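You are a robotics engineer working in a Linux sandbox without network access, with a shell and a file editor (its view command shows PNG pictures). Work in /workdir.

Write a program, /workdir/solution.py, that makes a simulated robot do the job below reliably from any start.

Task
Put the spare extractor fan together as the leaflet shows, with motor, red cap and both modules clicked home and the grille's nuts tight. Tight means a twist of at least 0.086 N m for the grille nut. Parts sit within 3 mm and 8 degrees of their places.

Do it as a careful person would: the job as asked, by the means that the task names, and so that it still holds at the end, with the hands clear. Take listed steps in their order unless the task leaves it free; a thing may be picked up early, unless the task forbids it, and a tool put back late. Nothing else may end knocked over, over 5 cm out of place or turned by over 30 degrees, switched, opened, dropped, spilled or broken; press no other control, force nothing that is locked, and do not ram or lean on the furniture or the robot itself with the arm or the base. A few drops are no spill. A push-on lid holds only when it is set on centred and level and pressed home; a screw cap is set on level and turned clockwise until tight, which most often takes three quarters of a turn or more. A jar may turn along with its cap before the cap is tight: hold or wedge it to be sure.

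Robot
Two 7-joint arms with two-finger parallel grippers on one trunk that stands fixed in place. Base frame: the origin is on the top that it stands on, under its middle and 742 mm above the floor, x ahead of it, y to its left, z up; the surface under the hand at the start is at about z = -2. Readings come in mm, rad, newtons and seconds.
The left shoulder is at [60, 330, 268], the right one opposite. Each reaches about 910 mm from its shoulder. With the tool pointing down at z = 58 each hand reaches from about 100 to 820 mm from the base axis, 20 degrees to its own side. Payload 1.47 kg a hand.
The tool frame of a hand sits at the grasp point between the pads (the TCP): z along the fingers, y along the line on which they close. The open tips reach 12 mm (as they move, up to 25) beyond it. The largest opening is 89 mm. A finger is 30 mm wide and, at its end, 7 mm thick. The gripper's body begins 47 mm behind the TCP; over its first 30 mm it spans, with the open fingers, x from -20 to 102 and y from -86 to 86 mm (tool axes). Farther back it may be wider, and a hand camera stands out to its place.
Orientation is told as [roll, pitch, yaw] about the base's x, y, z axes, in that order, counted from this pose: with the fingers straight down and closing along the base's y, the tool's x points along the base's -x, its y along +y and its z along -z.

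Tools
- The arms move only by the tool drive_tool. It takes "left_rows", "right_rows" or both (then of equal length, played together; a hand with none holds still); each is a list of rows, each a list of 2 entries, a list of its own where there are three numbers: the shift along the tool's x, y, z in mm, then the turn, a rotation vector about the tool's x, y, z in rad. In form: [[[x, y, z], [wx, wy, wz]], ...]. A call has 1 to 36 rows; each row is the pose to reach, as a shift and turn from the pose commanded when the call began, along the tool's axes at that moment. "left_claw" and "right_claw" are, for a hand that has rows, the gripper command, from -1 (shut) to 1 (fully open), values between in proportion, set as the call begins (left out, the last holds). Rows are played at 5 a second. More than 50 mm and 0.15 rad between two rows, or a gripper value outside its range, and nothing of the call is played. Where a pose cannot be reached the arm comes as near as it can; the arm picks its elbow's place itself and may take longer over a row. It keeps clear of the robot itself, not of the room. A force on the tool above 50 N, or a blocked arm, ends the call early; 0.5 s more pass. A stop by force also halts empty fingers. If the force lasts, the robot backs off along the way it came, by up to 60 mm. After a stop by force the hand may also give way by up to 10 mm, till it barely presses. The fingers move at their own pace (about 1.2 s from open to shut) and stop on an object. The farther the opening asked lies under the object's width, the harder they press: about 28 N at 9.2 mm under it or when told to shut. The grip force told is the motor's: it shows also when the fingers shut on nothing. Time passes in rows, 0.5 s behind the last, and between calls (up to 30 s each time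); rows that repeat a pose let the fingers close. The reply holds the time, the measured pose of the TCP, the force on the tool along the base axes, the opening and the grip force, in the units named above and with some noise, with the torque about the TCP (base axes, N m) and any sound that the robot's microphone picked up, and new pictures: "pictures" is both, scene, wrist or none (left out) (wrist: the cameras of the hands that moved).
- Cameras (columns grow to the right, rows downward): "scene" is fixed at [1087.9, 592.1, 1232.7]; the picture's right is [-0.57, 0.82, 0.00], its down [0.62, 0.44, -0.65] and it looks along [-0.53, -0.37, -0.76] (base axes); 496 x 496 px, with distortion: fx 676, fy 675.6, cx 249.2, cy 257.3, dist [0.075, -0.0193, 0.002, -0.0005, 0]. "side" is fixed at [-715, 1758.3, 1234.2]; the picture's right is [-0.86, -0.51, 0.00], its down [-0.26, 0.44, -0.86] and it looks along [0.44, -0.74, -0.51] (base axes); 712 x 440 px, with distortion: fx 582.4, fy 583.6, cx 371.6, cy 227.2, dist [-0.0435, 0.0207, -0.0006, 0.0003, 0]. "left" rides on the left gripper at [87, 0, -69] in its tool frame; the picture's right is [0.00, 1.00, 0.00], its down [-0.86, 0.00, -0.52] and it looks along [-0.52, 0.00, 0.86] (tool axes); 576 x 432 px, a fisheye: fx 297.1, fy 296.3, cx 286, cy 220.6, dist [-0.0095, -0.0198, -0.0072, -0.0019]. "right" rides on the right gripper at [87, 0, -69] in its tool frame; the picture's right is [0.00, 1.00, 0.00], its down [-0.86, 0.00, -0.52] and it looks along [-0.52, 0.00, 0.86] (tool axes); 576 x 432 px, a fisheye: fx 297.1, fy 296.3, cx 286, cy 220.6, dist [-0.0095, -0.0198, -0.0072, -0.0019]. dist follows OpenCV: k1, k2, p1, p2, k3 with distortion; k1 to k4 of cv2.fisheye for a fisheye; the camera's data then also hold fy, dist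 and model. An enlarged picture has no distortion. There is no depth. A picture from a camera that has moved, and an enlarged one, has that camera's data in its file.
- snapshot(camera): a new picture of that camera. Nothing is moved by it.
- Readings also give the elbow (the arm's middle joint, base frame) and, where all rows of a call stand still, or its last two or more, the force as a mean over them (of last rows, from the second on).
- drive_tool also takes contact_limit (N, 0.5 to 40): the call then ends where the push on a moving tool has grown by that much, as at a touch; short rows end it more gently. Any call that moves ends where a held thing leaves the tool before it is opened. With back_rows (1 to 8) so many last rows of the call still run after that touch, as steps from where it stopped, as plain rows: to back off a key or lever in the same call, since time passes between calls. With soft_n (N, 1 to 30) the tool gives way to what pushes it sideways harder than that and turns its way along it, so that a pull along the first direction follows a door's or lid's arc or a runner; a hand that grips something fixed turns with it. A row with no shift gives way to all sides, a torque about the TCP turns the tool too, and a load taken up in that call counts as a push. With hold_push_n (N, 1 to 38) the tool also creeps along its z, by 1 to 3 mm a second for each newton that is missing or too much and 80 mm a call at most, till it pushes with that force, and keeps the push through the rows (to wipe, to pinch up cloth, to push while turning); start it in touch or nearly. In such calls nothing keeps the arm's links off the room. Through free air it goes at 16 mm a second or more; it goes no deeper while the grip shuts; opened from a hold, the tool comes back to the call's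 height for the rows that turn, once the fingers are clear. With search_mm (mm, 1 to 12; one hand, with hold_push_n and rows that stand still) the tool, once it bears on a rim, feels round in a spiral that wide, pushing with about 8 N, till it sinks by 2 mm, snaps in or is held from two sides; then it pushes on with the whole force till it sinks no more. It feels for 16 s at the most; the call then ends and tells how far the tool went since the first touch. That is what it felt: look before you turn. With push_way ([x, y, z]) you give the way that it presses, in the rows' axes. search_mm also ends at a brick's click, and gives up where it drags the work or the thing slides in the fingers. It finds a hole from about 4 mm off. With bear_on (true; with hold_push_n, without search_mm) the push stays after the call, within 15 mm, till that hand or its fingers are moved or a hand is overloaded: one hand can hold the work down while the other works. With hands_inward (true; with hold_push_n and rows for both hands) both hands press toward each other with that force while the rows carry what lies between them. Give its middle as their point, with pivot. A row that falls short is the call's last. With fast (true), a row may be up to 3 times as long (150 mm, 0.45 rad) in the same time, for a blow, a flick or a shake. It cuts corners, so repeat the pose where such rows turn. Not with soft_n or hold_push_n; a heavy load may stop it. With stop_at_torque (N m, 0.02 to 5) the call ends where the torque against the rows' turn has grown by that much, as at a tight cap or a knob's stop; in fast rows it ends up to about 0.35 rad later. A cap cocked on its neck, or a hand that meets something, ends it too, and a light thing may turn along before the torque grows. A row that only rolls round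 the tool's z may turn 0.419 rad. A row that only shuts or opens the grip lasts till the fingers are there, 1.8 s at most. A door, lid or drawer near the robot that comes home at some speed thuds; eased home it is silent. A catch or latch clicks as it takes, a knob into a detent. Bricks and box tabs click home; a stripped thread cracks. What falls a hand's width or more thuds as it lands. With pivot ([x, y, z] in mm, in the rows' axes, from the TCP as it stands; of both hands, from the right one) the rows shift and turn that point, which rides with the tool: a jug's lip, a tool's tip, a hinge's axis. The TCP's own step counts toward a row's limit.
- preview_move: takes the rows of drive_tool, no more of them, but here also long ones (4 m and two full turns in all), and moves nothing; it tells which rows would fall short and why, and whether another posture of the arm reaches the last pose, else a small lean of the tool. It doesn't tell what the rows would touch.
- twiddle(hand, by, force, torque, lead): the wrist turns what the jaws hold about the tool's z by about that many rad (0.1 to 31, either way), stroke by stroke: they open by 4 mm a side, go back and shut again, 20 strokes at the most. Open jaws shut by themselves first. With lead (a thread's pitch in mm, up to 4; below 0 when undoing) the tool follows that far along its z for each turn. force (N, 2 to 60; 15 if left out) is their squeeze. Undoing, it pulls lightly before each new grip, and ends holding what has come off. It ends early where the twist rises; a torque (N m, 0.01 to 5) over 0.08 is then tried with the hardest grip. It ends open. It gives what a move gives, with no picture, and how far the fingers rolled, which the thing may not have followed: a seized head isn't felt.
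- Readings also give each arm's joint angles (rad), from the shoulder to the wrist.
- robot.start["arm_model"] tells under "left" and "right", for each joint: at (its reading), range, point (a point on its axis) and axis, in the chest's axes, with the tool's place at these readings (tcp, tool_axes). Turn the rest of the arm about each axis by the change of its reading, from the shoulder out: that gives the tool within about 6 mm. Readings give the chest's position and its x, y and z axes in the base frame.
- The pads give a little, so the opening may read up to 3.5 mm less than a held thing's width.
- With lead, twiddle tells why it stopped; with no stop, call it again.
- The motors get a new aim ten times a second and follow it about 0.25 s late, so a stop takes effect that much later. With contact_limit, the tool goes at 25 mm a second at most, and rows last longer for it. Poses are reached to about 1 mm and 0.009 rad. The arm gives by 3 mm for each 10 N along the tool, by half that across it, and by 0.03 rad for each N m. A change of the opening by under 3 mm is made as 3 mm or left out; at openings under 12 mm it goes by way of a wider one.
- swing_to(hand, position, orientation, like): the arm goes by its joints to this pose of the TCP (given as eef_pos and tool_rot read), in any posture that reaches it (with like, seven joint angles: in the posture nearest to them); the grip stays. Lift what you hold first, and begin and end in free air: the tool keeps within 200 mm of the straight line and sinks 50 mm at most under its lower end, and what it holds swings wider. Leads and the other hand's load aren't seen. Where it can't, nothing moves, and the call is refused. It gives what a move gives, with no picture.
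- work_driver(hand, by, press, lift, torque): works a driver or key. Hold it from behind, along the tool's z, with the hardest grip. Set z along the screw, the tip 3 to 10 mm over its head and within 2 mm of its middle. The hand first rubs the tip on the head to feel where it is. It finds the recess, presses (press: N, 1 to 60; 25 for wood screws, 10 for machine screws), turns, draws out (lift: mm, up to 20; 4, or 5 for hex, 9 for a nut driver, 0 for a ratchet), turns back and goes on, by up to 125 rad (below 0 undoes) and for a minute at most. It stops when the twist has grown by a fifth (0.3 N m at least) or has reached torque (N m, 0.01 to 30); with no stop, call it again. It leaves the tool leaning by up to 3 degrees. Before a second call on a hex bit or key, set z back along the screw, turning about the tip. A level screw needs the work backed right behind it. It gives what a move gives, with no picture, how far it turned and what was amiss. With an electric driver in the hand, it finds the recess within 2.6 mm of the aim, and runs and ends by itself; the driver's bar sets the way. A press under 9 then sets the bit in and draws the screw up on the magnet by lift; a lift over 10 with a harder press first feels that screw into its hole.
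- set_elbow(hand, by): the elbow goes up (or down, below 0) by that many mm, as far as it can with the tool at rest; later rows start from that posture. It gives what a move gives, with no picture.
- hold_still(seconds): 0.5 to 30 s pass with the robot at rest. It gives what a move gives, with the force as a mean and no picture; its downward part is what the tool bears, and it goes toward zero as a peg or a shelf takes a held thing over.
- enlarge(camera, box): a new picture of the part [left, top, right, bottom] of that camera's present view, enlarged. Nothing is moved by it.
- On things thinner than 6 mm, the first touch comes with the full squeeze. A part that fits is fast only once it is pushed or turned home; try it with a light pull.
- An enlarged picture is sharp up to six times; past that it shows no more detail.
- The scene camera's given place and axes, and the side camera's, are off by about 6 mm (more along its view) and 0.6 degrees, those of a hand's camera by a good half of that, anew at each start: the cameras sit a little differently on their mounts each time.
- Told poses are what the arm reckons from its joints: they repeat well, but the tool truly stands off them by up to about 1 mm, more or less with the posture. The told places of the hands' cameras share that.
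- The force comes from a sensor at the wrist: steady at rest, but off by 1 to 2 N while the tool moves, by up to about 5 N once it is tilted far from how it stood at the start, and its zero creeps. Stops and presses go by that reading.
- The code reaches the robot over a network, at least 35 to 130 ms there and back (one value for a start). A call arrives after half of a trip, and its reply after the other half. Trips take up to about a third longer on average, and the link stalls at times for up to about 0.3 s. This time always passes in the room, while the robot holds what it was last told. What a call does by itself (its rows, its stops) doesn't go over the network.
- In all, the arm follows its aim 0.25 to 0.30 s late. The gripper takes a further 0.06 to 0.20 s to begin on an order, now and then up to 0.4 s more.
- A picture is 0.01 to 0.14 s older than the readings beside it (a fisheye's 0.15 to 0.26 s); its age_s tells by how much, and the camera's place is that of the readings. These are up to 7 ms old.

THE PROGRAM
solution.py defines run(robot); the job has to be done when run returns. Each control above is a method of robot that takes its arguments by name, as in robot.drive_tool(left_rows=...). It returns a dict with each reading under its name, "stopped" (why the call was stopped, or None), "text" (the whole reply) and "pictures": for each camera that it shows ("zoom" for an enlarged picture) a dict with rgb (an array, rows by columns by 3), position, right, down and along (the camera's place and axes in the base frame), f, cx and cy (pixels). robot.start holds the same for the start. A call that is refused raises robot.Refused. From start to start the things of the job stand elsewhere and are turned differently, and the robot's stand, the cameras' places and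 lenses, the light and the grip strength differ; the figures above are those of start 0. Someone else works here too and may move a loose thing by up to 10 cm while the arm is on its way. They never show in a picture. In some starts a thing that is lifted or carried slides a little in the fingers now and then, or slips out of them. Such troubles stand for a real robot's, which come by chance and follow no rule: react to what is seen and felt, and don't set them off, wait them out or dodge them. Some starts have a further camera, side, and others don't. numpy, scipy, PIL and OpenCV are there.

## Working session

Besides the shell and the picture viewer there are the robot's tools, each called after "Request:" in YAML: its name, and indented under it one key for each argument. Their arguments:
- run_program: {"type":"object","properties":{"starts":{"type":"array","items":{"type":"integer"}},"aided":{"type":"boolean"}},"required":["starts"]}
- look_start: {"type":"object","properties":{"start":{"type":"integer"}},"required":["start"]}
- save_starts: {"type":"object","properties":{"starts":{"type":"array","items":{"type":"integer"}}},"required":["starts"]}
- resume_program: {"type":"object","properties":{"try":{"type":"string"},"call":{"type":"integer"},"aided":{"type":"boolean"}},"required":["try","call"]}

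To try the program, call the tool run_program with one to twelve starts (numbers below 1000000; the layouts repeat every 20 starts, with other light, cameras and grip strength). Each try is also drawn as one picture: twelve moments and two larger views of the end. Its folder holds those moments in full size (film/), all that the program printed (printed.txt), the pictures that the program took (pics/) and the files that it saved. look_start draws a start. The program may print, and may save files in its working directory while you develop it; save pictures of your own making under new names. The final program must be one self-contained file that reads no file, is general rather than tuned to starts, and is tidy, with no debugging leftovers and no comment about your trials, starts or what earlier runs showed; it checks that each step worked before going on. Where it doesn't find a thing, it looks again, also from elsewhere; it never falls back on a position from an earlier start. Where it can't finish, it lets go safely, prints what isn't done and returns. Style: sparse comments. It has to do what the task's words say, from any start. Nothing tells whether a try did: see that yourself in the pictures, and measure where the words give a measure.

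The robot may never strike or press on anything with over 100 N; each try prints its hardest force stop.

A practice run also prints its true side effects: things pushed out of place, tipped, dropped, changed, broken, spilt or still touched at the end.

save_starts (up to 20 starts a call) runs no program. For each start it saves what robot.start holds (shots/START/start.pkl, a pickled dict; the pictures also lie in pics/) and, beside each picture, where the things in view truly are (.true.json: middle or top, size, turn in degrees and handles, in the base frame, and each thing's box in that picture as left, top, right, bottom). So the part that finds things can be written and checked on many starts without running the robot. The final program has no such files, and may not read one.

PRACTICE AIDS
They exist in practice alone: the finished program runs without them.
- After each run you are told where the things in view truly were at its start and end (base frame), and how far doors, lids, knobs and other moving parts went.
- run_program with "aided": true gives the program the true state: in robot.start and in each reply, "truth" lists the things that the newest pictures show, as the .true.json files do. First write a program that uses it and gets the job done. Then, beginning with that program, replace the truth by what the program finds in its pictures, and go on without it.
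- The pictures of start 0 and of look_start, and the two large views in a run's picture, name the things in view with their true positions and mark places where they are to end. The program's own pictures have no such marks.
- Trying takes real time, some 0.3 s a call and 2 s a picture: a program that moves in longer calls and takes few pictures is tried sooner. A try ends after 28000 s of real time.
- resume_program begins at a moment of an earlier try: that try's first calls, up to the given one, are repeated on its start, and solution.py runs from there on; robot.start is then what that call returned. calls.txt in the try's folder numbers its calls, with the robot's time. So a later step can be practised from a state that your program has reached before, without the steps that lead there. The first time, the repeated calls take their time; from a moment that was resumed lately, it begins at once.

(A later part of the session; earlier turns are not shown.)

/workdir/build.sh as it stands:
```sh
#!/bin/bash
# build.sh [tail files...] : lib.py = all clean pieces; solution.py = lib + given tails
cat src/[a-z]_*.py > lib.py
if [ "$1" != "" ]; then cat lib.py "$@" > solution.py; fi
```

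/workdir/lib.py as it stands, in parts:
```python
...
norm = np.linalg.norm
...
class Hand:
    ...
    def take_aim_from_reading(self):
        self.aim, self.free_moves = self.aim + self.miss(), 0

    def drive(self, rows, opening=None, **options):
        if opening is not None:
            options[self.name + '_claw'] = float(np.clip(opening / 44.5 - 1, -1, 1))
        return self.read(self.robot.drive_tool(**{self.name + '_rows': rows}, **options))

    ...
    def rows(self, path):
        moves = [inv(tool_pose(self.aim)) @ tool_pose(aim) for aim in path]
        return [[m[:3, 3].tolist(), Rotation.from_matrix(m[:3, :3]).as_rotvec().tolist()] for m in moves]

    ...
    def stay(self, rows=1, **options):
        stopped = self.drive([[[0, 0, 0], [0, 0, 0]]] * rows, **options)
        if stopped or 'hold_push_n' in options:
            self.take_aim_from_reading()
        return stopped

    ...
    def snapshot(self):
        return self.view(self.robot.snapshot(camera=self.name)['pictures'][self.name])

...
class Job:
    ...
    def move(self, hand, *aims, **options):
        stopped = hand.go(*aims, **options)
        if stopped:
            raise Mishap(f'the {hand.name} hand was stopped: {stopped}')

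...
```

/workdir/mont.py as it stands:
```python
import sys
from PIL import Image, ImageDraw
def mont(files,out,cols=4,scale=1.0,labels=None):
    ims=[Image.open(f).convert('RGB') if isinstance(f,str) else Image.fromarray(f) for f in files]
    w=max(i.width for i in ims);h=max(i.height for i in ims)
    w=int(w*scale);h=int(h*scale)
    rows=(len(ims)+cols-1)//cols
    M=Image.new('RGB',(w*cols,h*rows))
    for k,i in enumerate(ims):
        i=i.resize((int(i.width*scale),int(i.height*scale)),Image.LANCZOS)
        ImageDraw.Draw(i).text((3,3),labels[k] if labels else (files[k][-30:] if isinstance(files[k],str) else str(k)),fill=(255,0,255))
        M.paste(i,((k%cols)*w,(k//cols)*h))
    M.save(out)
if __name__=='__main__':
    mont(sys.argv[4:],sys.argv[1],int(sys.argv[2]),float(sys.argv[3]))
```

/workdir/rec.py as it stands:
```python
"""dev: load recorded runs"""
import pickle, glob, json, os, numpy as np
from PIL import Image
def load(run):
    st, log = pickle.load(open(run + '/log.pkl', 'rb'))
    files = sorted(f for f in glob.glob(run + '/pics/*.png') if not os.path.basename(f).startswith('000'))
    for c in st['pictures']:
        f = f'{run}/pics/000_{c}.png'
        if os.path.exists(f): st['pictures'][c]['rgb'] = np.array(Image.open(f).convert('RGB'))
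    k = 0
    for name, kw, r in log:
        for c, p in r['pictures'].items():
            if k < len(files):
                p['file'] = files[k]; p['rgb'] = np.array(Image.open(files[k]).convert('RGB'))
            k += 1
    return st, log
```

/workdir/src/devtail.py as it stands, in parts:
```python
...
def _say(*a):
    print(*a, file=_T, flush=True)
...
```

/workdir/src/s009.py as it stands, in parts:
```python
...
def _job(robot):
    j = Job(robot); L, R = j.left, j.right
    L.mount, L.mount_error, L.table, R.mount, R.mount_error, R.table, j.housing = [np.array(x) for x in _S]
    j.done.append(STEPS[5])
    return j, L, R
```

```bash
cd /workdir && cut -c1-170 runs/014_start0/trace.txt | grep -v "claw=-0.19\|rows=7 \|rows=1 >" | sed 's/stopped in row/STOP/' | tail -62
```

```text
11 R  rows=1 claw=-0.69 > 407.4 -6.4 101.0 | 0.0 0.005 0.902 F -0.58 0.2 0.35 Tz 0.0 w 25.6
12 R  rows=6 > 407.4 -6.5 100.6 | -0.002 -0.002 -1.6 F -0.2 -0.2 0.0 Tz 0.02 w 25.6
total 9.333
16 R  rows=1 claw=-0.69 > 408.2 -4.7 103.9 | 0.0 0.002 0.894 F -0.51 0.25 -0.02 Tz 0.02 w 25.6
17 R  rows=6 > 408.0 -4.6 104.4 | -0.002 0.0 -1.604 F -0.5 -0.6 -0.9 Tz -0.02 w 25.6
total 11.837
21 R  rows=1 claw=-0.69 > 409.6 -5.3 104.6 | 0.002 0.0 0.894 F 0.06 -0.11 0.06 Tz -0.02 w 25.3
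22 R  rows=6 > 408.7 -4.8 104.4 | 0.001 0.0 -1.608 F -1.6 -0.9 1.0 Tz 0.01 w 25.3
total 14.344999999999999
26 R  rows=1 claw=-0.69 > 408.7 -5.1 103.3 | 0.002 0.004 0.897 F -0.38 0.11 0.13 Tz 0.01 w 25.6
27 R  rows=6 > 409.2 -5.4 102.9 | -0.001 0.0 -1.613 F -0.1 0.1 -0.2 Tz 0.01 w 25.6
total 16.857999999999997
31 R  rows=1 claw=-0.69 > 408.8 -5.7 104.1 | 0.005 0.002 0.899 F -0.03 -0.63 1.21 Tz 0.01 w 25.9
32 R  rows=6 > 408.7 -6.1 103.6 | -0.003 0.005 -1.602 F -0.9 0.3 0.8 Tz 0.01 w 25.9
total 19.359999999999996
36 R  rows=1 claw=-0.69 > 408.6 -5.2 104.0 | 0.002 0.001 0.901 F -0.02 -0.1 0.11 Tz 0.0 w 25.6
37 R  rows=6 > 409.0 -5.8 103.5 | 0.0 0.002 -1.598 F 0.1 0.1 0.4 Tz 0.0 w 25.6
total 21.857999999999997
41 R  rows=1 claw=-0.69 > 409.3 -5.9 103.3 | 0.002 -0.003 0.897 F -0.02 -0.09 0.06 Tz 0.01 w 25.6
42 R  rows=6 > 409.2 -6.2 103.9 | -0.002 0.0 -1.604 F -0.4 -0.1 0.0 Tz -0.01 w 25.6
total 24.362
46 R  rows=1 claw=-0.69 > 409.4 -6.3 104.1 | 0.002 0.005 0.892 F 0.08 0.03 0.09 Tz -0.02 w 25.6
47 R  rows=6 > 409.4 -6.3 103.6 | -0.004 0.002 -1.611 F 0.6 0.2 0.2 Tz 0.0 w 25.6
total 26.872999999999998
51 R  rows=1 claw=-0.69 > 408.3 -5.9 104.4 | 0.0 -0.004 0.897 F 0.15 -0.11 0.07 Tz -0.01 w 25.6
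52 R  rows=6 > 407.9 -5.7 103.8 | 0.003 0.004 -1.604 F 0.1 0.4 0.1 Tz -0.02 w 25.6
total 29.377
56 R  rows=1 claw=-0.69 > 408.7 -5.0 104.3 | -0.005 0.0 0.899 F -0.01 -0.02 0.04 Tz 0.0 w 25.9
57 R  rows=6 > 408.8 -5.0 103.9 | -0.004 -0.005 -1.6 F -1.1 -0.4 -0.1 Tz 0.02 w 25.9
total 31.877
61 R  rows=1 claw=-0.69 > 409.1 -5.3 103.8 | 0.005 0.002 0.895 F -0.1 0.19 0.06 Tz -0.01 w 25.6
62 R  rows=29 hold_push_n=18 stop_at_torque=0.12 > 409.2 -4.5 102.1 | 0.021 0.018 -1.602 F 0.8 2.0 16.8 Tz 0.01 w 25.6
63 R  rows=3 > 409.2 -4.6 102.1 | 0.023 0.019 -1.602 F 0.6 1.61 16.96 Tz -0.01 w 25.6
total 34.379
67 R  rows=1 claw=-0.69 > 408.3 -8.2 100.6 | -0.007 0.0 0.904 F 2.54 -1.85 9.87 Tz -0.06 w 25.6
68 R  rows=29 hold_push_n=18 stop_at_torque=0.12 > 406.1 -9.1 100.9 | -0.007 -0.004 0.878 F 0.2 -0.9 0.2 Tz 0.01 w 25.6 STOP 6 (right hand): the torque grew by 
69 R  rows=3 > 406.2 -8.8 100.9 | -0.009 -0.004 0.876 F -0.03 -1.12 0.75 Tz 0.0 w 25.6
total 34.403
71 R  rows=3 hold_push_n=30 > 410.0 -4.3 100.3 | -0.007 -0.019 0.845 F -4.21 -5.02 24.7 Tz 0.13 w 25.6
72 R  rows=3 hold_push_n=30 > 409.9 -3.7 100.3 | -0.005 -0.021 0.811 F -3.88 -3.52 28.92 Tz 0.31 w 25.6
73 R  rows=3 hold_push_n=30 > 410.1 -2.8 100.4 | -0.004 -0.021 0.771 F -2.75 -1.96 29.5 Tz 0.29 w 25.6
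74 R  rows=3 hold_push_n=30 > 410.7 -2.1 100.2 | -0.003 -0.021 0.73 F -1.8 0.11 28.16 Tz 0.32 w 25.6
75 R  rows=3 hold_push_n=30 > 411.1 -1.4 100.2 | -0.004 -0.023 0.693 F -1.43 -0.08 29.8 Tz 0.36 w 25.6
76 R  rows=3 hold_push_n=30 > 411.3 -1.1 100.2 | -0.002 -0.023 0.658 F -0.02 0.89 28.99 Tz 0.46 w 25.6
77 R  rows=3 hold_push_n=30 > 412.0 -0.8 100.3 | 0.0 -0.024 0.621 F -0.08 2.62 29.31 Tz 0.44 w 25.6
78 R  rows=3 hold_push_n=30 > 412.5 -0.7 100.3 | 0.002 -0.025 0.576 F 0.65 2.92 29.55 Tz 0.41 w 25.6
79 R  rows=3 hold_push_n=30 > 412.5 -0.8 100.3 | 0.002 -0.026 0.534 F 2.57 2.11 29.26 Tz 0.51 w 25.6
80 R  rows=3 hold_push_n=30 > 412.7 -0.5 100.5 | 0.004 -0.028 0.5 F 2.62 2.33 29.07 Tz 0.47 w 25.6
81 R  rows=3 hold_push_n=30 > 413.0 -0.3 100.5 | 0.005 -0.03 0.452 F 2.36 2.32 30.19 Tz 0.49 w 25.6
82 R  rows=3 hold_push_n=30 > 413.1 -0.4 100.5 | 0.005 -0.03 0.416 F 1.99 2.16 29.95 Tz 0.45 w 25.6
83 R  rows=3 hold_push_n=30 > 413.6 0.1 100.2 | 0.005 -0.026 0.379 F 2.57 2.66 30.18 Tz 0.41 w 25.6
84 R  rows=3 hold_push_n=30 > 413.6 -0.3 100.3 | 0.007 -0.032 0.333 F 3.07 3.21 29.48 Tz 0.41 w 25.6
85 R  rows=3 hold_push_n=30 > 413.7 -0.4 100.3 | 0.007 -0.031 0.297 F 3.37 3.3 29.73 Tz 0.43 w 25.6
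86 R  rows=3 hold_push_n=30 > 414.0 -0.5 100.4 | 0.007 -0.031 0.256 F 2.94 3.31 30.12 Tz 0.48 w 25.6
87 R  rows=3 hold_push_n=30 > 414.4 -0.4 100.3 | 0.007 -0.03 0.218 F 3.24 2.42 30.77 Tz 0.39 w 25.6
88 R  rows=3 hold_push_n=30 > 414.8 -0.3 100.2 | 0.007 -0.028 0.176 F 3.79 1.8 29.98 Tz 0.48 w 25.6
89 R  rows=3 hold_push_n=30 > 414.0 -0.7 100.3 | 0.007 -0.03 0.138 F 3.16 1.65 30.13 Tz 0.47 w 25.6
90 R  rows=3 hold_push_n=30 > 414.3 -0.7 100.3 | 0.007 -0.028 0.092 F 3.62 1.83 30.35 Tz 0.43 w 25.6
91 R  rows=3 hold_push_n=30 > 414.1 -1.1 100.4 | 0.012 -0.035 0.052 F 3.66 1.62 29.64 Tz 0.41 w 25.6
92 R  rows=3 hold_push_n=30 > 414.8 -1.2 100.4 | 0.012 -0.033 0.014 F 4.13 1.9 29.93 Tz 0.38 w 25.6
93 R  rows=3 hold_push_n=30 > 415.0 -1.1 100.3 | 0.012 -0.033 -0.028 F 4.67 0.72 30.31 Tz 0.45 w 25.6
94 R  rows=3 hold_push_n=30 > 414.9 -1.3 100.4 | 0.016 -0.035 -0.07 F 4.9 1.92 29.71 Tz 0.34 w 25.6
```

```bash
cd /workdir && sed -n '/^6[3-7] /p;/^9[4-9] /p' runs/014_start0/trace.txt | cut -c1-400; python3 - <<'EOF'
from c1 import *
from PIL import Image
import glob
fs=sorted(glob.glob('runs/014_start0/pics/*.png')); print(fs)
fl=sorted(glob.glob('runs/014_start0/film/*')); print(fl)
L=[np.array(Image.open(f).convert('RGB')) for f in fs[-2:]+fl[-4:]]
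mont(L,'v/m.png',3,0.8,[f[-14:] for f in fs[-2:]+fl[-4:]])
EOF
```

```text
63 R  rows=3 > 409.2 -4.6 102.1 | 0.023 0.019 -1.602 F 0.6 1.61 16.96 Tz -0.01 w 25.6
64 R  rows=1 claw=-0.19 > 409.8 -4.4 102.1 | 0.023 0.019 -1.602 F -0.24 -0.24 0.26 Tz 0.01 w 35.5
65 R  rows=7 > 408.8 -5.7 100.2 | 0.0 -0.021 0.892 F 0.9 -0.7 16.0 Tz -0.22 w 33.3
66 R  rows=1 > 406.5 -6.8 99.5 | -0.01 0.005 0.906 F 1.4 0.3 7.8 Tz -0.08 w 35.8
67 R  rows=1 claw=-0.69 > 408.3 -8.2 100.6 | -0.007 0.0 0.904 F 2.54 -1.85 9.87 Tz -0.06 w 25.6
94 R  rows=3 hold_push_n=30 > 414.9 -1.3 100.4 | 0.016 -0.035 -0.07 F 4.9 1.92 29.71 Tz 0.34 w 25.6
96 R  rows=1 claw=-0.19 > 415.0 -0.9 100.3 | 0.019 -0.035 -0.068 F -0.03 -0.23 0.22 Tz 0.01 w 36.5
['runs/014_start0/pics/175_left.png', 'runs/014_start0/pics/176_right.png', 'runs/014_start0/pics/252_right.png', 'runs/014_start0/pics/279_right.png']
['runs/014_start0/film/00_133s.png', 'runs/014_start0/film/01_150s.png', 'runs/014_start0/film/02_159s.png', 'runs/014_start0/film/03_178s.png', 'runs/014_start0/film/04_198s.png', 'runs/014_start0/film/05_209s.png', 'runs/014_start0/film/06_234s.png', 'runs/014_start0/film/07_247s.png', 'runs/014_start0/film/08_274s.png', 'runs/014_start0/film/09_304s.png', 'runs/014_start0/film/10_320s.png', 'runs/014_start0/film/11_341s.png']
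```

View /workdir/v/m.png

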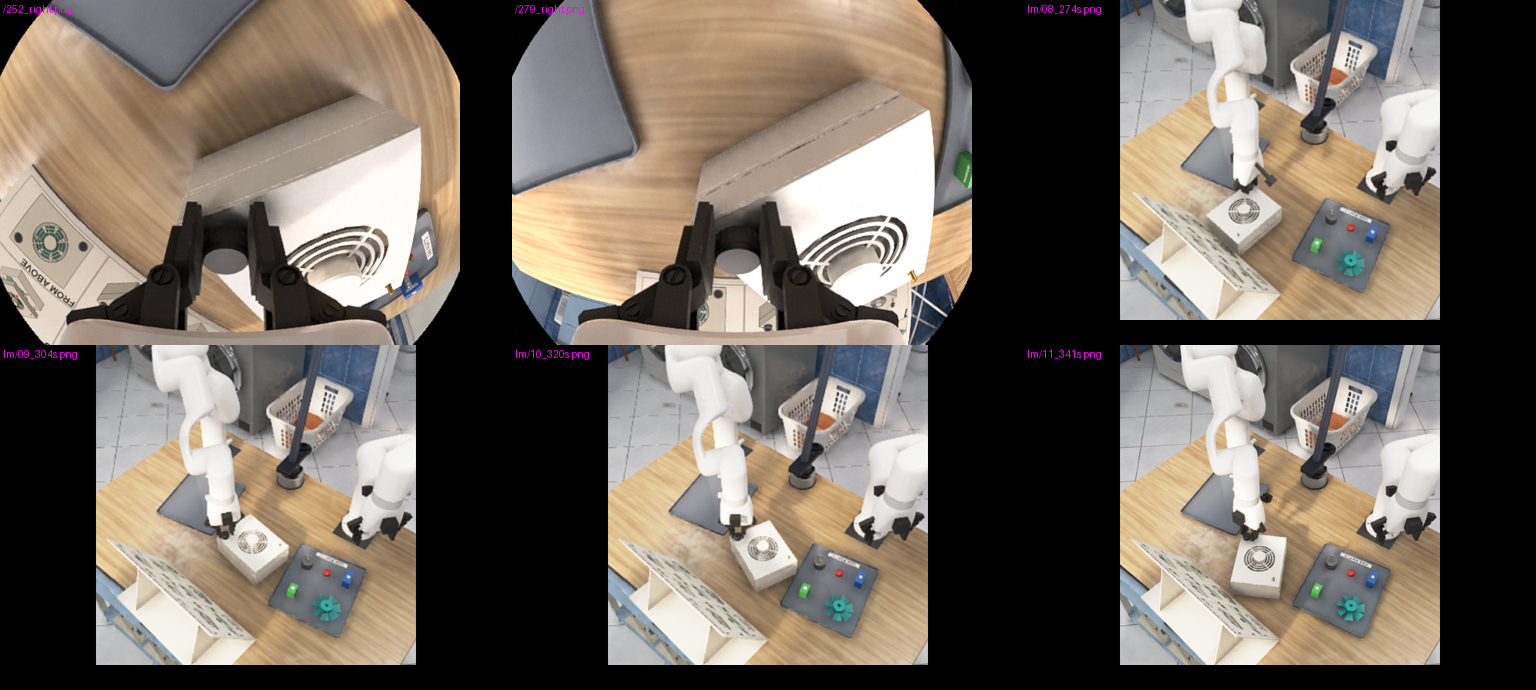

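```bash
cd /workdir && head -14 runs/014_start0/trace.txt | cut -c1-200; sed -n '143,160p' runs/014_start0/calls.txt | tr '\n' ';'; python3 - <<'EOF'
from c1 import *
from PIL import Image
import glob
fl=sorted(glob.glob('runs/014_start0/film/*'))[4:10]
L=[np.array(Image.open(f).convert('RGB')) for f in fl]
mont(L,'v/m.png',3,1.0,[f[-14:] for f in fl])
EOF
```

```text
3 R  rows=1 claw=-0.19 > 408.9 -5.4 103.5 | 0.014 0.005 -1.134 F 0.15 -0.19 0.08 Tz -0.01 w 36.5
4 R  rows=7 > 408.4 -7.9 98.7 | 0.0 -0.007 0.9 F 0.2 -0.2 14.3 Tz -0.1 w 40.0
5 R  rows=1 > 407.2 -7.5 100.0 | 0.0 0.002 0.902 F 0.7 -0.8 7.5 Tz -0.04 w 33.3
6 R  rows=1 claw=-0.69 > 407.4 -8.5 100.5 | 0.0 0.002 0.901 F 1.69 -1.85 7.84 Tz -0.01 w 25.3
7 R  rows=6 > 406.0 -5.5 100.6 | -0.002 0.0 -1.593 F -1.3 0.5 7.6 Tz 0.11 w 25.3
total 6.833
8 R  rows=1 claw=-0.19 > 405.9 -5.8 100.4 | 0.0 0.0 -1.596 F 0.01 -0.19 0.16 Tz -0.01 w 36.5
9 R  rows=7 > 406.6 -7.2 99.7 | 0.0 0.001 0.894 F 0.8 -0.4 6.3 Tz -0.06 w 36.5
10 R  rows=1 > 407.7 -6.4 101.1 | 0.0 0.005 0.902 F 0.1 -0.2 0.2 Tz 0.0 w 36.5
11 R  rows=1 claw=-0.69 > 407.4 -6.4 101.0 | 0.0 0.005 0.902 F -0.58 0.2 0.35 Tz 0.0 w 25.6
12 R  rows=6 > 407.4 -6.5 100.6 | -0.002 -0.002 -1.6 F -0.2 -0.2 0.0 Tz 0.02 w 25.6
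total 9.333
13 R  rows=1 claw=-0.19 > 407.5 -6.5 100.6 | -0.003 -0.004 -1.6 F 0.04 -0.09 -0.07 Tz -0.01 w 35.8
14 R  rows=7 > 408.0 -6.2 100.6 | 0.0 0.009 0.904 F 0.1 -0.3 0.1 Tz -0.01 w 35.8
143 202.3 s snapshot;144 202.4 s snapshot;145 203.3 s drive_tool;146 205.9 s drive_tool;147 207.5 s drive_tool;148 208.8 s drive_tool;149 210.6 s drive_tool;150 212.1 s drive_tool;151 214.1 s drive_tool;152 214.9 s drive_tool;153 216.3 s drive_tool;154 218.2 s drive_tool;155 219.4 s drive_tool;156 221.5 s drive_tool;157 222.3 s drive_tool;158 223.6 s drive_tool;159 226.2 s drive_tool;160 228.2 s drive_tool;
```

View /workdir/v/m.png

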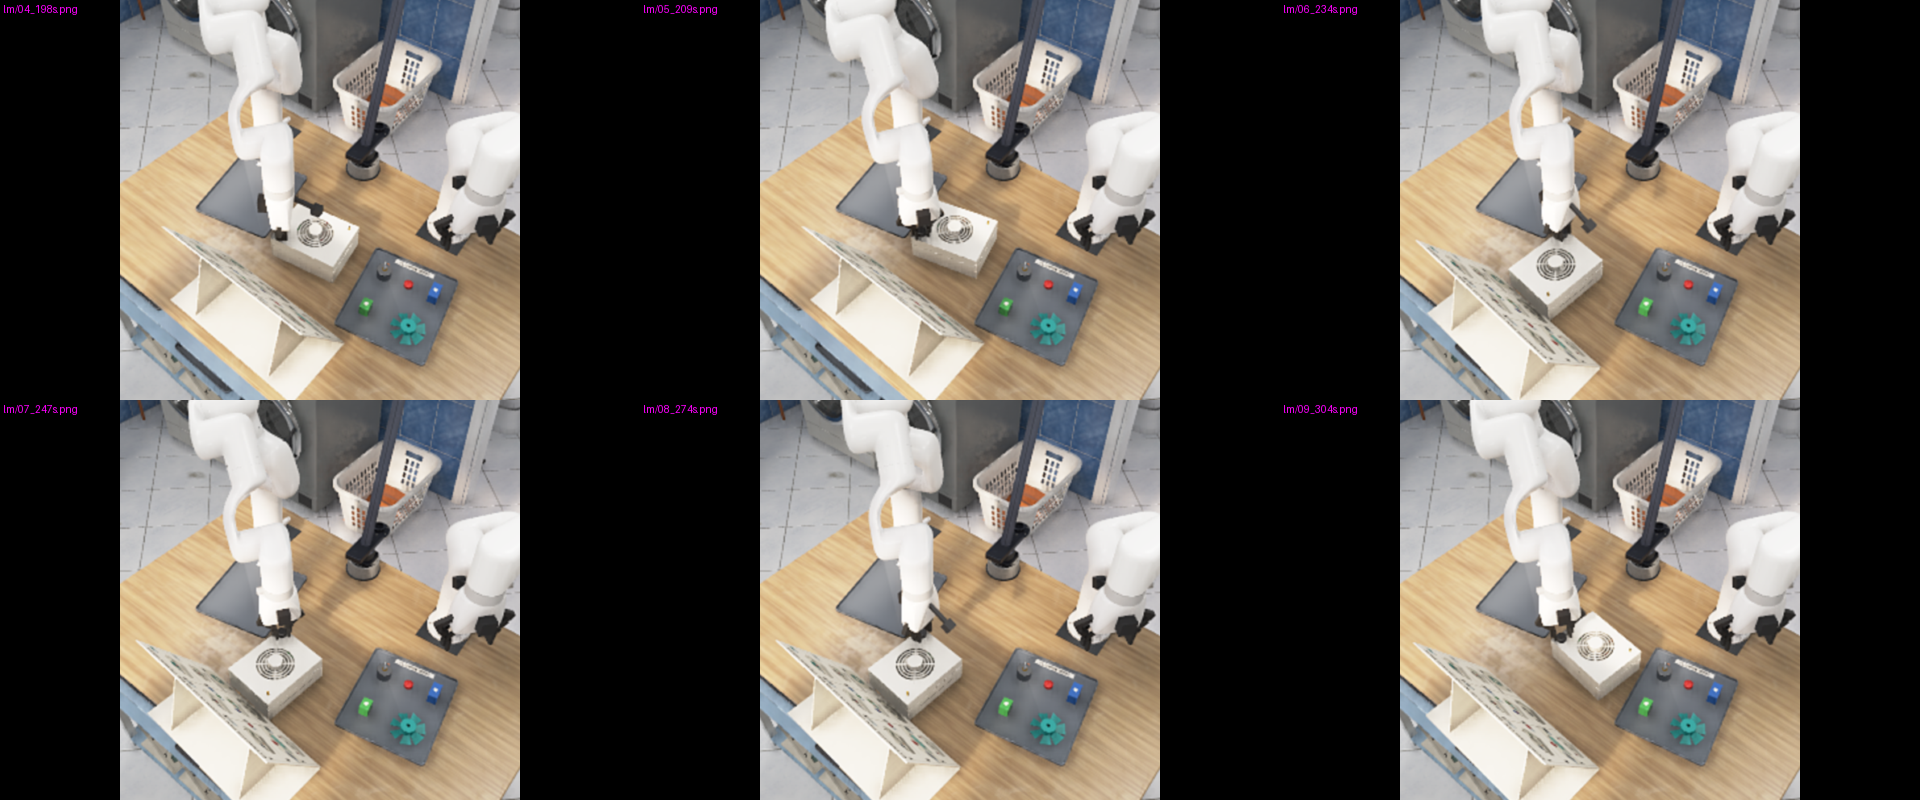

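```bash
cd /workdir && cat > src/x3.py <<'EOF'


def run(robot):
    j, L, R = _job(robot)
    z0 = 106.0
    xy = np.array([405.6, -11.0])
    total = 2.5
    def regrip():
        R.stay(1, opening=40); R.take_aim_from_reading()
        R.drive([[[0, 0, 0], [0, 0, (R.at[3] - 0.9) * (i + 1) / 7]] for i in range(7)]); R.take_aim_from_reading()
        j.move(R, np.r_[xy, z0, 0.9, 0, 0])
        R.stay(1, opening=14)
    while total < 37:
        regrip()
        if R.opening < 22: return
        s = R.drive([[[0, 0, 0], [0, 0, 2.5 * (i + 1) / 7]] for i in range(7)], stop_at_torque=0.07)
        total += 0.9 - R.at[3]; _say('total', total)
        if s and abs(R.reply['right_wrist_torque'][2]) > 0.05: break
    regrip()
    R.snapshot()
    inward = (R.shoulder - R.at[:2]) / norm(R.shoulder - R.at[:2])
    path = [R.aim + np.r_[0.29 * 25 * inward * min(1, (i + 1) / 3), 0, 0, 0, 0] for i in range(6)]
    R.drive(R.rows(path), hold_push_n=25)
    high = 0
    for k in range(60):
        t = abs(R.reply['right_wrist_torque'][2]); high += t > 0.06
        a = 0.05 if high else 0.15
        R.drive([[[0, 0, 0], [0, 0, a * min(1, (i + 1) / 2)]] for i in range(3)], hold_push_n=25)
        if R.sounds or t > 0.7 or high > 14: break
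    R.snapshot()
EOF
./build.sh src/s009.py src/x3.py src/devtail.py
```

```text
(no output)
```

Request:
resume_program:
  try: "013_start0"
  call: 106

```text
start 0: the program ran to its end; ended at 311 s after 99 calls; force stops 0; side effects: fan cover is still touched; fan nut1 is still touched; picture: runs/015_start0/film.png
truly, at the start (base frame, mm): spare fan housing middle [346.0, 60.0, 43.0], turned -87.0 degrees; fan impeller middle [419.0, 393.0, 13.0], turned -83.0 degrees; fan grille middle [332.0, -208.0, 24.0], turned -81.0 degrees; fan motor middle [313.0, 262.0, 33.0], turned -83.0 degrees; impeller cap middle [306.0, 332.0, 9.0], turned -83.0 degrees; timer module middle [297.0, 401.0, 19.0], turned -83.0 degrees; damp sensor module middle [434.0, 278.0, 19.0], turned -83.0 degrees; grille nut middle [203.0, -177.0, 10.0], turned -81.0 degrees; grille nut middle [218.0, -276.0, 10.0], turned -81.0 degrees; fan leaflet middle [617.0, 66.0, 130.0], turned -95.0 degrees; fan parts tray middle [366.0, 335.0, 4.0], turned -83.0 degrees; fan cover tray middle [287.0, -215.0, 4.0], turned -81.0 degrees
truly, at the end (base frame, mm): spare fan housing middle [393.0, 79.0, 43.0], turned -119.0 degrees; fan impeller middle [419.0, 393.0, 13.0], turned -83.0 degrees; fan grille middle [393.0, 80.0, 70.0], turned -119.0 degrees; fan motor middle [313.0, 262.0, 33.0], turned -83.0 degrees; impeller cap middle [306.0, 332.0, 9.0], turned -83.0 degrees; timer module middle [297.0, 401.0, 19.0], turned -83.0 degrees; damp sensor module middle [434.0, 278.0, 19.0], turned -83.0 degrees; grille nut middle [203.0, -177.0, 10.0], turned -81.0 degrees; grille nut middle [405.0, -12.0, 84.0], turned -13.0 degrees; fan leaflet middle [617.0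, 66.0, 130.0], turned -95.0 degrees; fan cover tray middle [287.0, -215.0, 4.0], turned -81.0 degrees; fan parts tray middle [366.0, 335.0, 4.0], turned -83.0 degrees
wall 307 cpu 1
```

```bash
cd /workdir && cut -c1-330 runs/015_start0/trace.txt | grep "torque\|push\|total" | sed 's/stopped in row/STOP/;s/stop_at_torque/sat/;s/ rows=3 hold_push_n=25 >//'
```

```text
7 R  rows=7 sat=0.07 > 405.5 -11.0 105.8 | -0.002 0.0 -1.604 F 0.7 -1.3 0.0 Tz -0.01 w 25.6
total 5.004
12 R  rows=7 sat=0.07 > 405.0 -11.4 105.8 | 0.0 0.001 -1.606 F 0.5 -0.8 -0.1 Tz -0.02 w 25.6
total 7.51
17 R  rows=7 sat=0.07 > 405.3 -11.1 106.2 | 0.0 0.001 -1.606 F 0.2 -0.7 0.0 Tz -0.01 w 25.6
total 10.016
22 R  rows=7 sat=0.07 > 406.4 -10.9 105.1 | 0.002 0.0 -1.603 F -0.2 0.1 -0.1 Tz -0.02 w 25.9
total 12.519
27 R  rows=7 sat=0.07 > 405.3 -10.7 105.8 | 0.002 0.0 -1.604 F 0.2 0.0 0.0 Tz -0.01 w 25.6
total 15.023
32 R  rows=7 sat=0.07 > 405.6 -11.2 104.8 | -0.003 -0.005 -1.601 F -0.2 0.0 0.0 Tz 0.01 w 25.6
total 17.524
37 R  rows=7 sat=0.07 > 405.1 -11.3 105.2 | 0.002 0.002 -1.608 F 0.2 -0.3 0.0 Tz 0.0 w 25.6
total 20.032
42 R  rows=7 sat=0.07 > 406.7 -11.9 105.9 | -0.002 0.0 -1.609 F 0.6 -0.4 0.0 Tz 0.01 w 25.6
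total 22.541
47 R  rows=7 sat=0.07 > 405.1 -10.9 106.2 | 0.0 0.004 -1.609 F -0.3 0.1 0.0 Tz 0.0 w 25.9
total 25.05
52 R  rows=7 sat=0.07 > 405.5 -11.2 105.6 | 0.002 0.002 -1.599 F -0.3 -0.3 -0.1 Tz 0.02 w 25.6
total 27.549
57 R  rows=7 sat=0.07 > 405.6 -10.8 105.7 | 0.003 0.002 -1.604 F 0.1 0.2 -0.1 Tz 0.01 w 25.6
total 30.053
62 R  rows=7 sat=0.07 > 405.8 -10.7 105.7 | 0.0 -0.001 -1.606 F 0.2 0.2 -0.2 Tz -0.01 w 25.6
total 32.559
67 R  rows=7 sat=0.07 > 406.1 -11.1 105.7 | -0.002 0.0 -1.605 F -0.3 0.6 0.1 Tz -0.02 w 25.6
total 35.064
72 R  rows=7 sat=0.07 > 405.7 -11.2 105.8 | 0.002 0.004 -1.603 F 0.1 0.5 0.0 Tz -0.01 w 25.6
total 37.567
78 R  rows=6 hold_push_n=25 > 405.8 -12.1 104.0 | -0.003 -0.019 0.895 F 0.88 0.36 22.57 Tz 0.01 w 25.9
79 R  405.5 -12.0 102.4 | -0.005 -0.025 0.747 F 0.5 -0.1 22.6 Tz 0.02 w 25.9
80 R  405.5 -11.9 100.9 | -0.005 -0.024 0.591 F 0.3 -0.3 22.6 Tz 0.01 w 25.9
81 R  405.6 -11.8 100.7 | 0.0 -0.017 0.445 F 0.1 -0.8 25.3 Tz 0.04 w 25.9
82 R  405.6 -11.7 100.7 | 0.0 -0.016 0.295 F 0.3 0.3 23.2 Tz 0.05 w 25.9
83 R  405.6 -11.8 100.6 | 0.005 -0.016 0.15 F -0.4 0.0 25.4 Tz 0.19 w 25.9
84 R  405.6 -11.7 100.6 | 0.003 -0.016 0.099 F -0.4 -0.8 25.2 Tz 0.19 w 25.9
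85 R  405.5 -11.7 100.6 | 0.003 -0.016 0.051 F -0.4 -1.8 25.8 Tz 0.19 w 25.9
86 R  405.4 -11.8 100.5 | 0.005 -0.017 0.007 F 0.2 -0.9 25.1 Tz 0.29 w 25.9
87 R  405.5 -11.7 100.5 | 0.005 -0.016 -0.042 F 0.3 -0.1 23.9 Tz 0.33 w 25.9
88 R  405.5 -11.7 100.5 | 0.007 -0.017 -0.092 F 0.4 -0.3 24.8 Tz 0.41 w 25.9
89 R  405.4 -11.7 100.5 | 0.005 -0.014 -0.145 F -0.9 -2.1 26.8 Tz 0.3 w 25.9
90 R  405.2 -11.7 100.4 | 0.005 -0.014 -0.195 F -1.1 -1.3 26.3 Tz 0.24 w 25.9
91 R  405.3 -11.8 100.4 | 0.009 -0.014 -0.241 F -0.3 -1.0 26.6 Tz 0.32 w 25.9
92 R  405.4 -11.9 100.4 | 0.009 -0.012 -0.29 F -1.3 -1.8 27.2 Tz 0.27 w 25.9
93 R  405.1 -12.1 100.4 | 0.009 -0.012 -0.344 F -1.7 -2.8 28.5 Tz 0.36 w 25.9
94 R  405.4 -11.9 100.4 | 0.009 -0.01 -0.391 F -0.5 -0.9 25.7 Tz 0.27 w 25.9
95 R  405.5 -12.1 100.4 | 0.009 -0.01 -0.443 F 0.9 0.1 24.6 Tz 0.37 w 25.9
96 R  405.6 -12.0 100.4 | 0.009 -0.01 -0.494 F -1.7 -4.1 26.7 Tz 0.28 w 25.9
97 R  405.6 -12.2 100.4 | 0.009 -0.009 -0.539 F 2.3 -1.1 25.1 Tz 0.39 w 25.9
98 R  405.2 -12.1 100.3 | 0.009 -0.009 -0.59 F -1.9 -4.5 29.7 Tz 0.33 w 25.9
```

```bash
cd /workdir && sed -n '181,185p' runs/015_start0/calls.txt; cat > src/x3.py <<'EOF'


def run(robot):
    j, L, R = _job(robot)
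    z0 = 106.0
    xy = np.array([405.6, -11.0])
    total = 37.567
    inward = (R.shoulder - R.at[:2]) / norm(R.shoulder - R.at[:2])
    def regrip():
        R.stay(1, opening=40); R.take_aim_from_reading()
        R.drive([[[0, 0, -8], [0, 0, 0]]])
        R.drive([[[0, 0, 0], [0, 0, (R.at[3] - 0.9) * (i + 1) / 9]] for i in range(9)]); R.take_aim_from_reading()
        j.move(R, np.r_[xy, z0, 0.9, 0, 0])
        R.stay(1, opening=14)
    def press():
        path = [R.aim + np.r_[0.29 * 11 * inward * min(1, (i + 1) / 3), 0, 0, 0, 0] for i in range(6)]
        R.drive(R.rows(path), hold_push_n=11)
    press()
    high = 0
    for k in range(70):
        t = abs(R.reply['right_wrist_torque'][2]); high += t > 0.05
        a = 0.05 if high else 0.15
        if R.at[3] < -1.9: regrip(); press()
        R.drive([[[0, 0, 0], [0, 0, a * min(1, (i + 1) / 2)]] for i in range(3)], hold_push_n=11)
        if R.sounds or t > 0.7 or high > 14: break
        if high == 1: R.snapshot()
    R.snapshot()
EOF
./build.sh src/s009.py src/x3.py src/devtail.py
```

```text
181 282.2 s drive_tool
182 283.7 s drive_tool
183 283.8 s snapshot
184 285.6 s drive_tool
185 286.9 s drive_tool
```

Request:
resume_program:
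  try: "015_start0"
  call: 183

```text
start 0: the program ran to its end; ended at 312 s after 25 calls; force stops 0; side effects: fan nut1 is still touched; picture: runs/016_start0/film.png
truly, at the start (base frame, mm): spare fan housing middle [346.0, 60.0, 43.0], turned -87.0 degrees; fan impeller middle [419.0, 393.0, 13.0], turned -83.0 degrees; fan grille middle [332.0, -208.0, 24.0], turned -81.0 degrees; fan motor middle [313.0, 262.0, 33.0], turned -83.0 degrees; impeller cap middle [306.0, 332.0, 9.0], turned -83.0 degrees; timer module middle [297.0, 401.0, 19.0], turned -83.0 degrees; damp sensor module middle [434.0, 278.0, 19.0], turned -83.0 degrees; grille nut middle [203.0, -177.0, 10.0], turned -81.0 degrees; grille nut middle [218.0, -276.0, 10.0], turned -81.0 degrees; fan leaflet middle [617.0, 66.0, 130.0], turned -95.0 degrees; fan parts tray middle [366.0, 335.0, 4.0], turned -83.0 degrees; fan cover tray middle [287.0, -215.0, 4.0], turned -81.0 degrees
truly, at the end (base frame, mm): spare fan housing middle [351.0, 62.0, 43.0], turned -90.0 degrees; fan impeller middle [419.0, 393.0, 13.0], turned -83.0 degrees; fan grille middle [350.0, 62.0, 70.0], turned -89.0 degrees; fan motor middle [313.0, 262.0, 33.0], turned -83.0 degrees; impeller cap middle [306.0, 332.0, 9.0], turned -83.0 degrees; timer module middle [297.0, 401.0, 19.0], turned -83.0 degrees; damp sensor module middle [434.0, 278.0, 19.0], turned -83.0 degrees; grille nut middle [203.0, -177.0, 10.0], turned -81.0 degrees; grille nut middle [407.0, -12.0, 84.0], turned 5.0 degrees; fan leaflet middle [617.0, 66.0, 130.0], turned -95.0 degrees; fan cover tray middle [287.0, -215.0, 4.0], turned -81.0 degrees; fan parts tray middle [366.0, 335.0, 4.0], turned -83.0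 degrees
wall 70 cpu 1
```

```bash
cd /workdir && cut -c1-330 runs/016_start0/trace.txt | grep "torque\|push\|total" | sed 's/stopped in row/STOP/;s/stop_at_torque/sat/;s/ rows=3 hold_push_n=11 >//'; ls runs/016_start0 runs/016_start0/pics | tail -20
```

```text
2 R  rows=6 hold_push_n=11 > 406.6 -11.8 105.8 | 0.0 -0.011 0.895 F 1.44 0.17 10.24 Tz 0.02 w 25.9
3 R  406.5 -11.8 105.8 | 0.002 -0.012 0.745 F 1.3 -0.3 12.0 Tz 0.0 w 25.9
4 R  406.3 -11.8 105.8 | 0.002 -0.015 0.592 F 1.2 0.0 12.0 Tz 0.0 w 25.9
5 R  406.3 -11.7 105.8 | 0.002 -0.012 0.442 F 1.2 0.1 12.1 Tz 0.01 w 25.9
6 R  406.2 -11.7 105.7 | 0.002 -0.014 0.295 F 1.9 1.1 9.9 Tz 0.01 w 25.9
7 R  406.2 -11.5 105.7 | 0.002 -0.011 0.143 F 1.9 1.0 9.8 Tz 0.03 w 25.9
8 R  406.1 -11.6 105.6 | 0.005 -0.011 -0.005 F 0.7 -0.1 10.3 Tz -0.08 w 25.9
9 R  406.1 -11.5 105.5 | 0.003 -0.012 -0.054 F 0.7 -0.2 9.9 Tz 0.06 w 25.9
11 R  406.1 -11.5 105.5 | 0.005 -0.01 -0.101 F 0.4 -0.6 10.4 Tz 0.21 w 25.9
12 R  406.1 -11.5 105.4 | 0.004 -0.012 -0.146 F 0.4 -0.4 10.2 Tz 0.26 w 25.9
13 R  406.1 -11.4 105.2 | 0.005 -0.01 -0.199 F 0.8 -0.6 9.7 Tz 0.13 w 25.9
14 R  406.0 -11.3 104.9 | 0.007 -0.012 -0.25 F 0.8 -0.6 9.9 Tz 0.13 w 25.9
15 R  405.7 -11.2 104.4 | 0.007 -0.01 -0.302 F -0.1 1.1 10.1 Tz 0.17 w 25.6
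16 R  405.8 -11.2 104.1 | 0.007 -0.011 -0.351 F -0.3 0.7 9.9 Tz 0.06 w 25.6
17 R  406.0 -11.1 103.8 | 0.007 -0.011 -0.4 F 0.4 -0.6 10.0 Tz 0.1 w 25.3
18 R  406.0 -11.1 103.4 | 0.01 -0.005 -0.45 F -0.2 0.7 10.1 Tz 0.15 w 25.6
19 R  405.8 -11.4 103.3 | 0.011 -0.009 -0.501 F 1.0 1.6 9.7 Tz 0.19 w 25.6
20 R  405.8 -11.3 103.1 | 0.012 -0.011 -0.545 F -0.5 0.4 10.5 Tz 0.27 w 25.6
21 R  405.9 -11.4 102.9 | 0.012 -0.002 -0.599 F -0.2 1.0 9.9 Tz 0.21 w 25.6
22 R  405.9 -11.4 102.8 | 0.014 -0.002 -0.646 F -0.3 0.1 10.4 Tz 0.21 w 25.6
23 R  406.1 -11.5 102.6 | 0.009 -0.004 -0.698 F 0.1 -1.5 11.2 Tz 0.25 w 25.6
24 R  405.9 -11.2 102.4 | 0.009 -0.007 -0.745 F -0.1 -0.2 10.6 Tz 0.23 w 25.6
runs/016_start0:
calls.txt
film
film.png
fits.pkl
log.pkl
pics
printed.txt
solution.py
trace.txt

runs/016_start0/pics:
222_right.json
222_right.png
223_left.json
223_left.png
233_right.json
233_right.png
249_right.json
249_right.png
```

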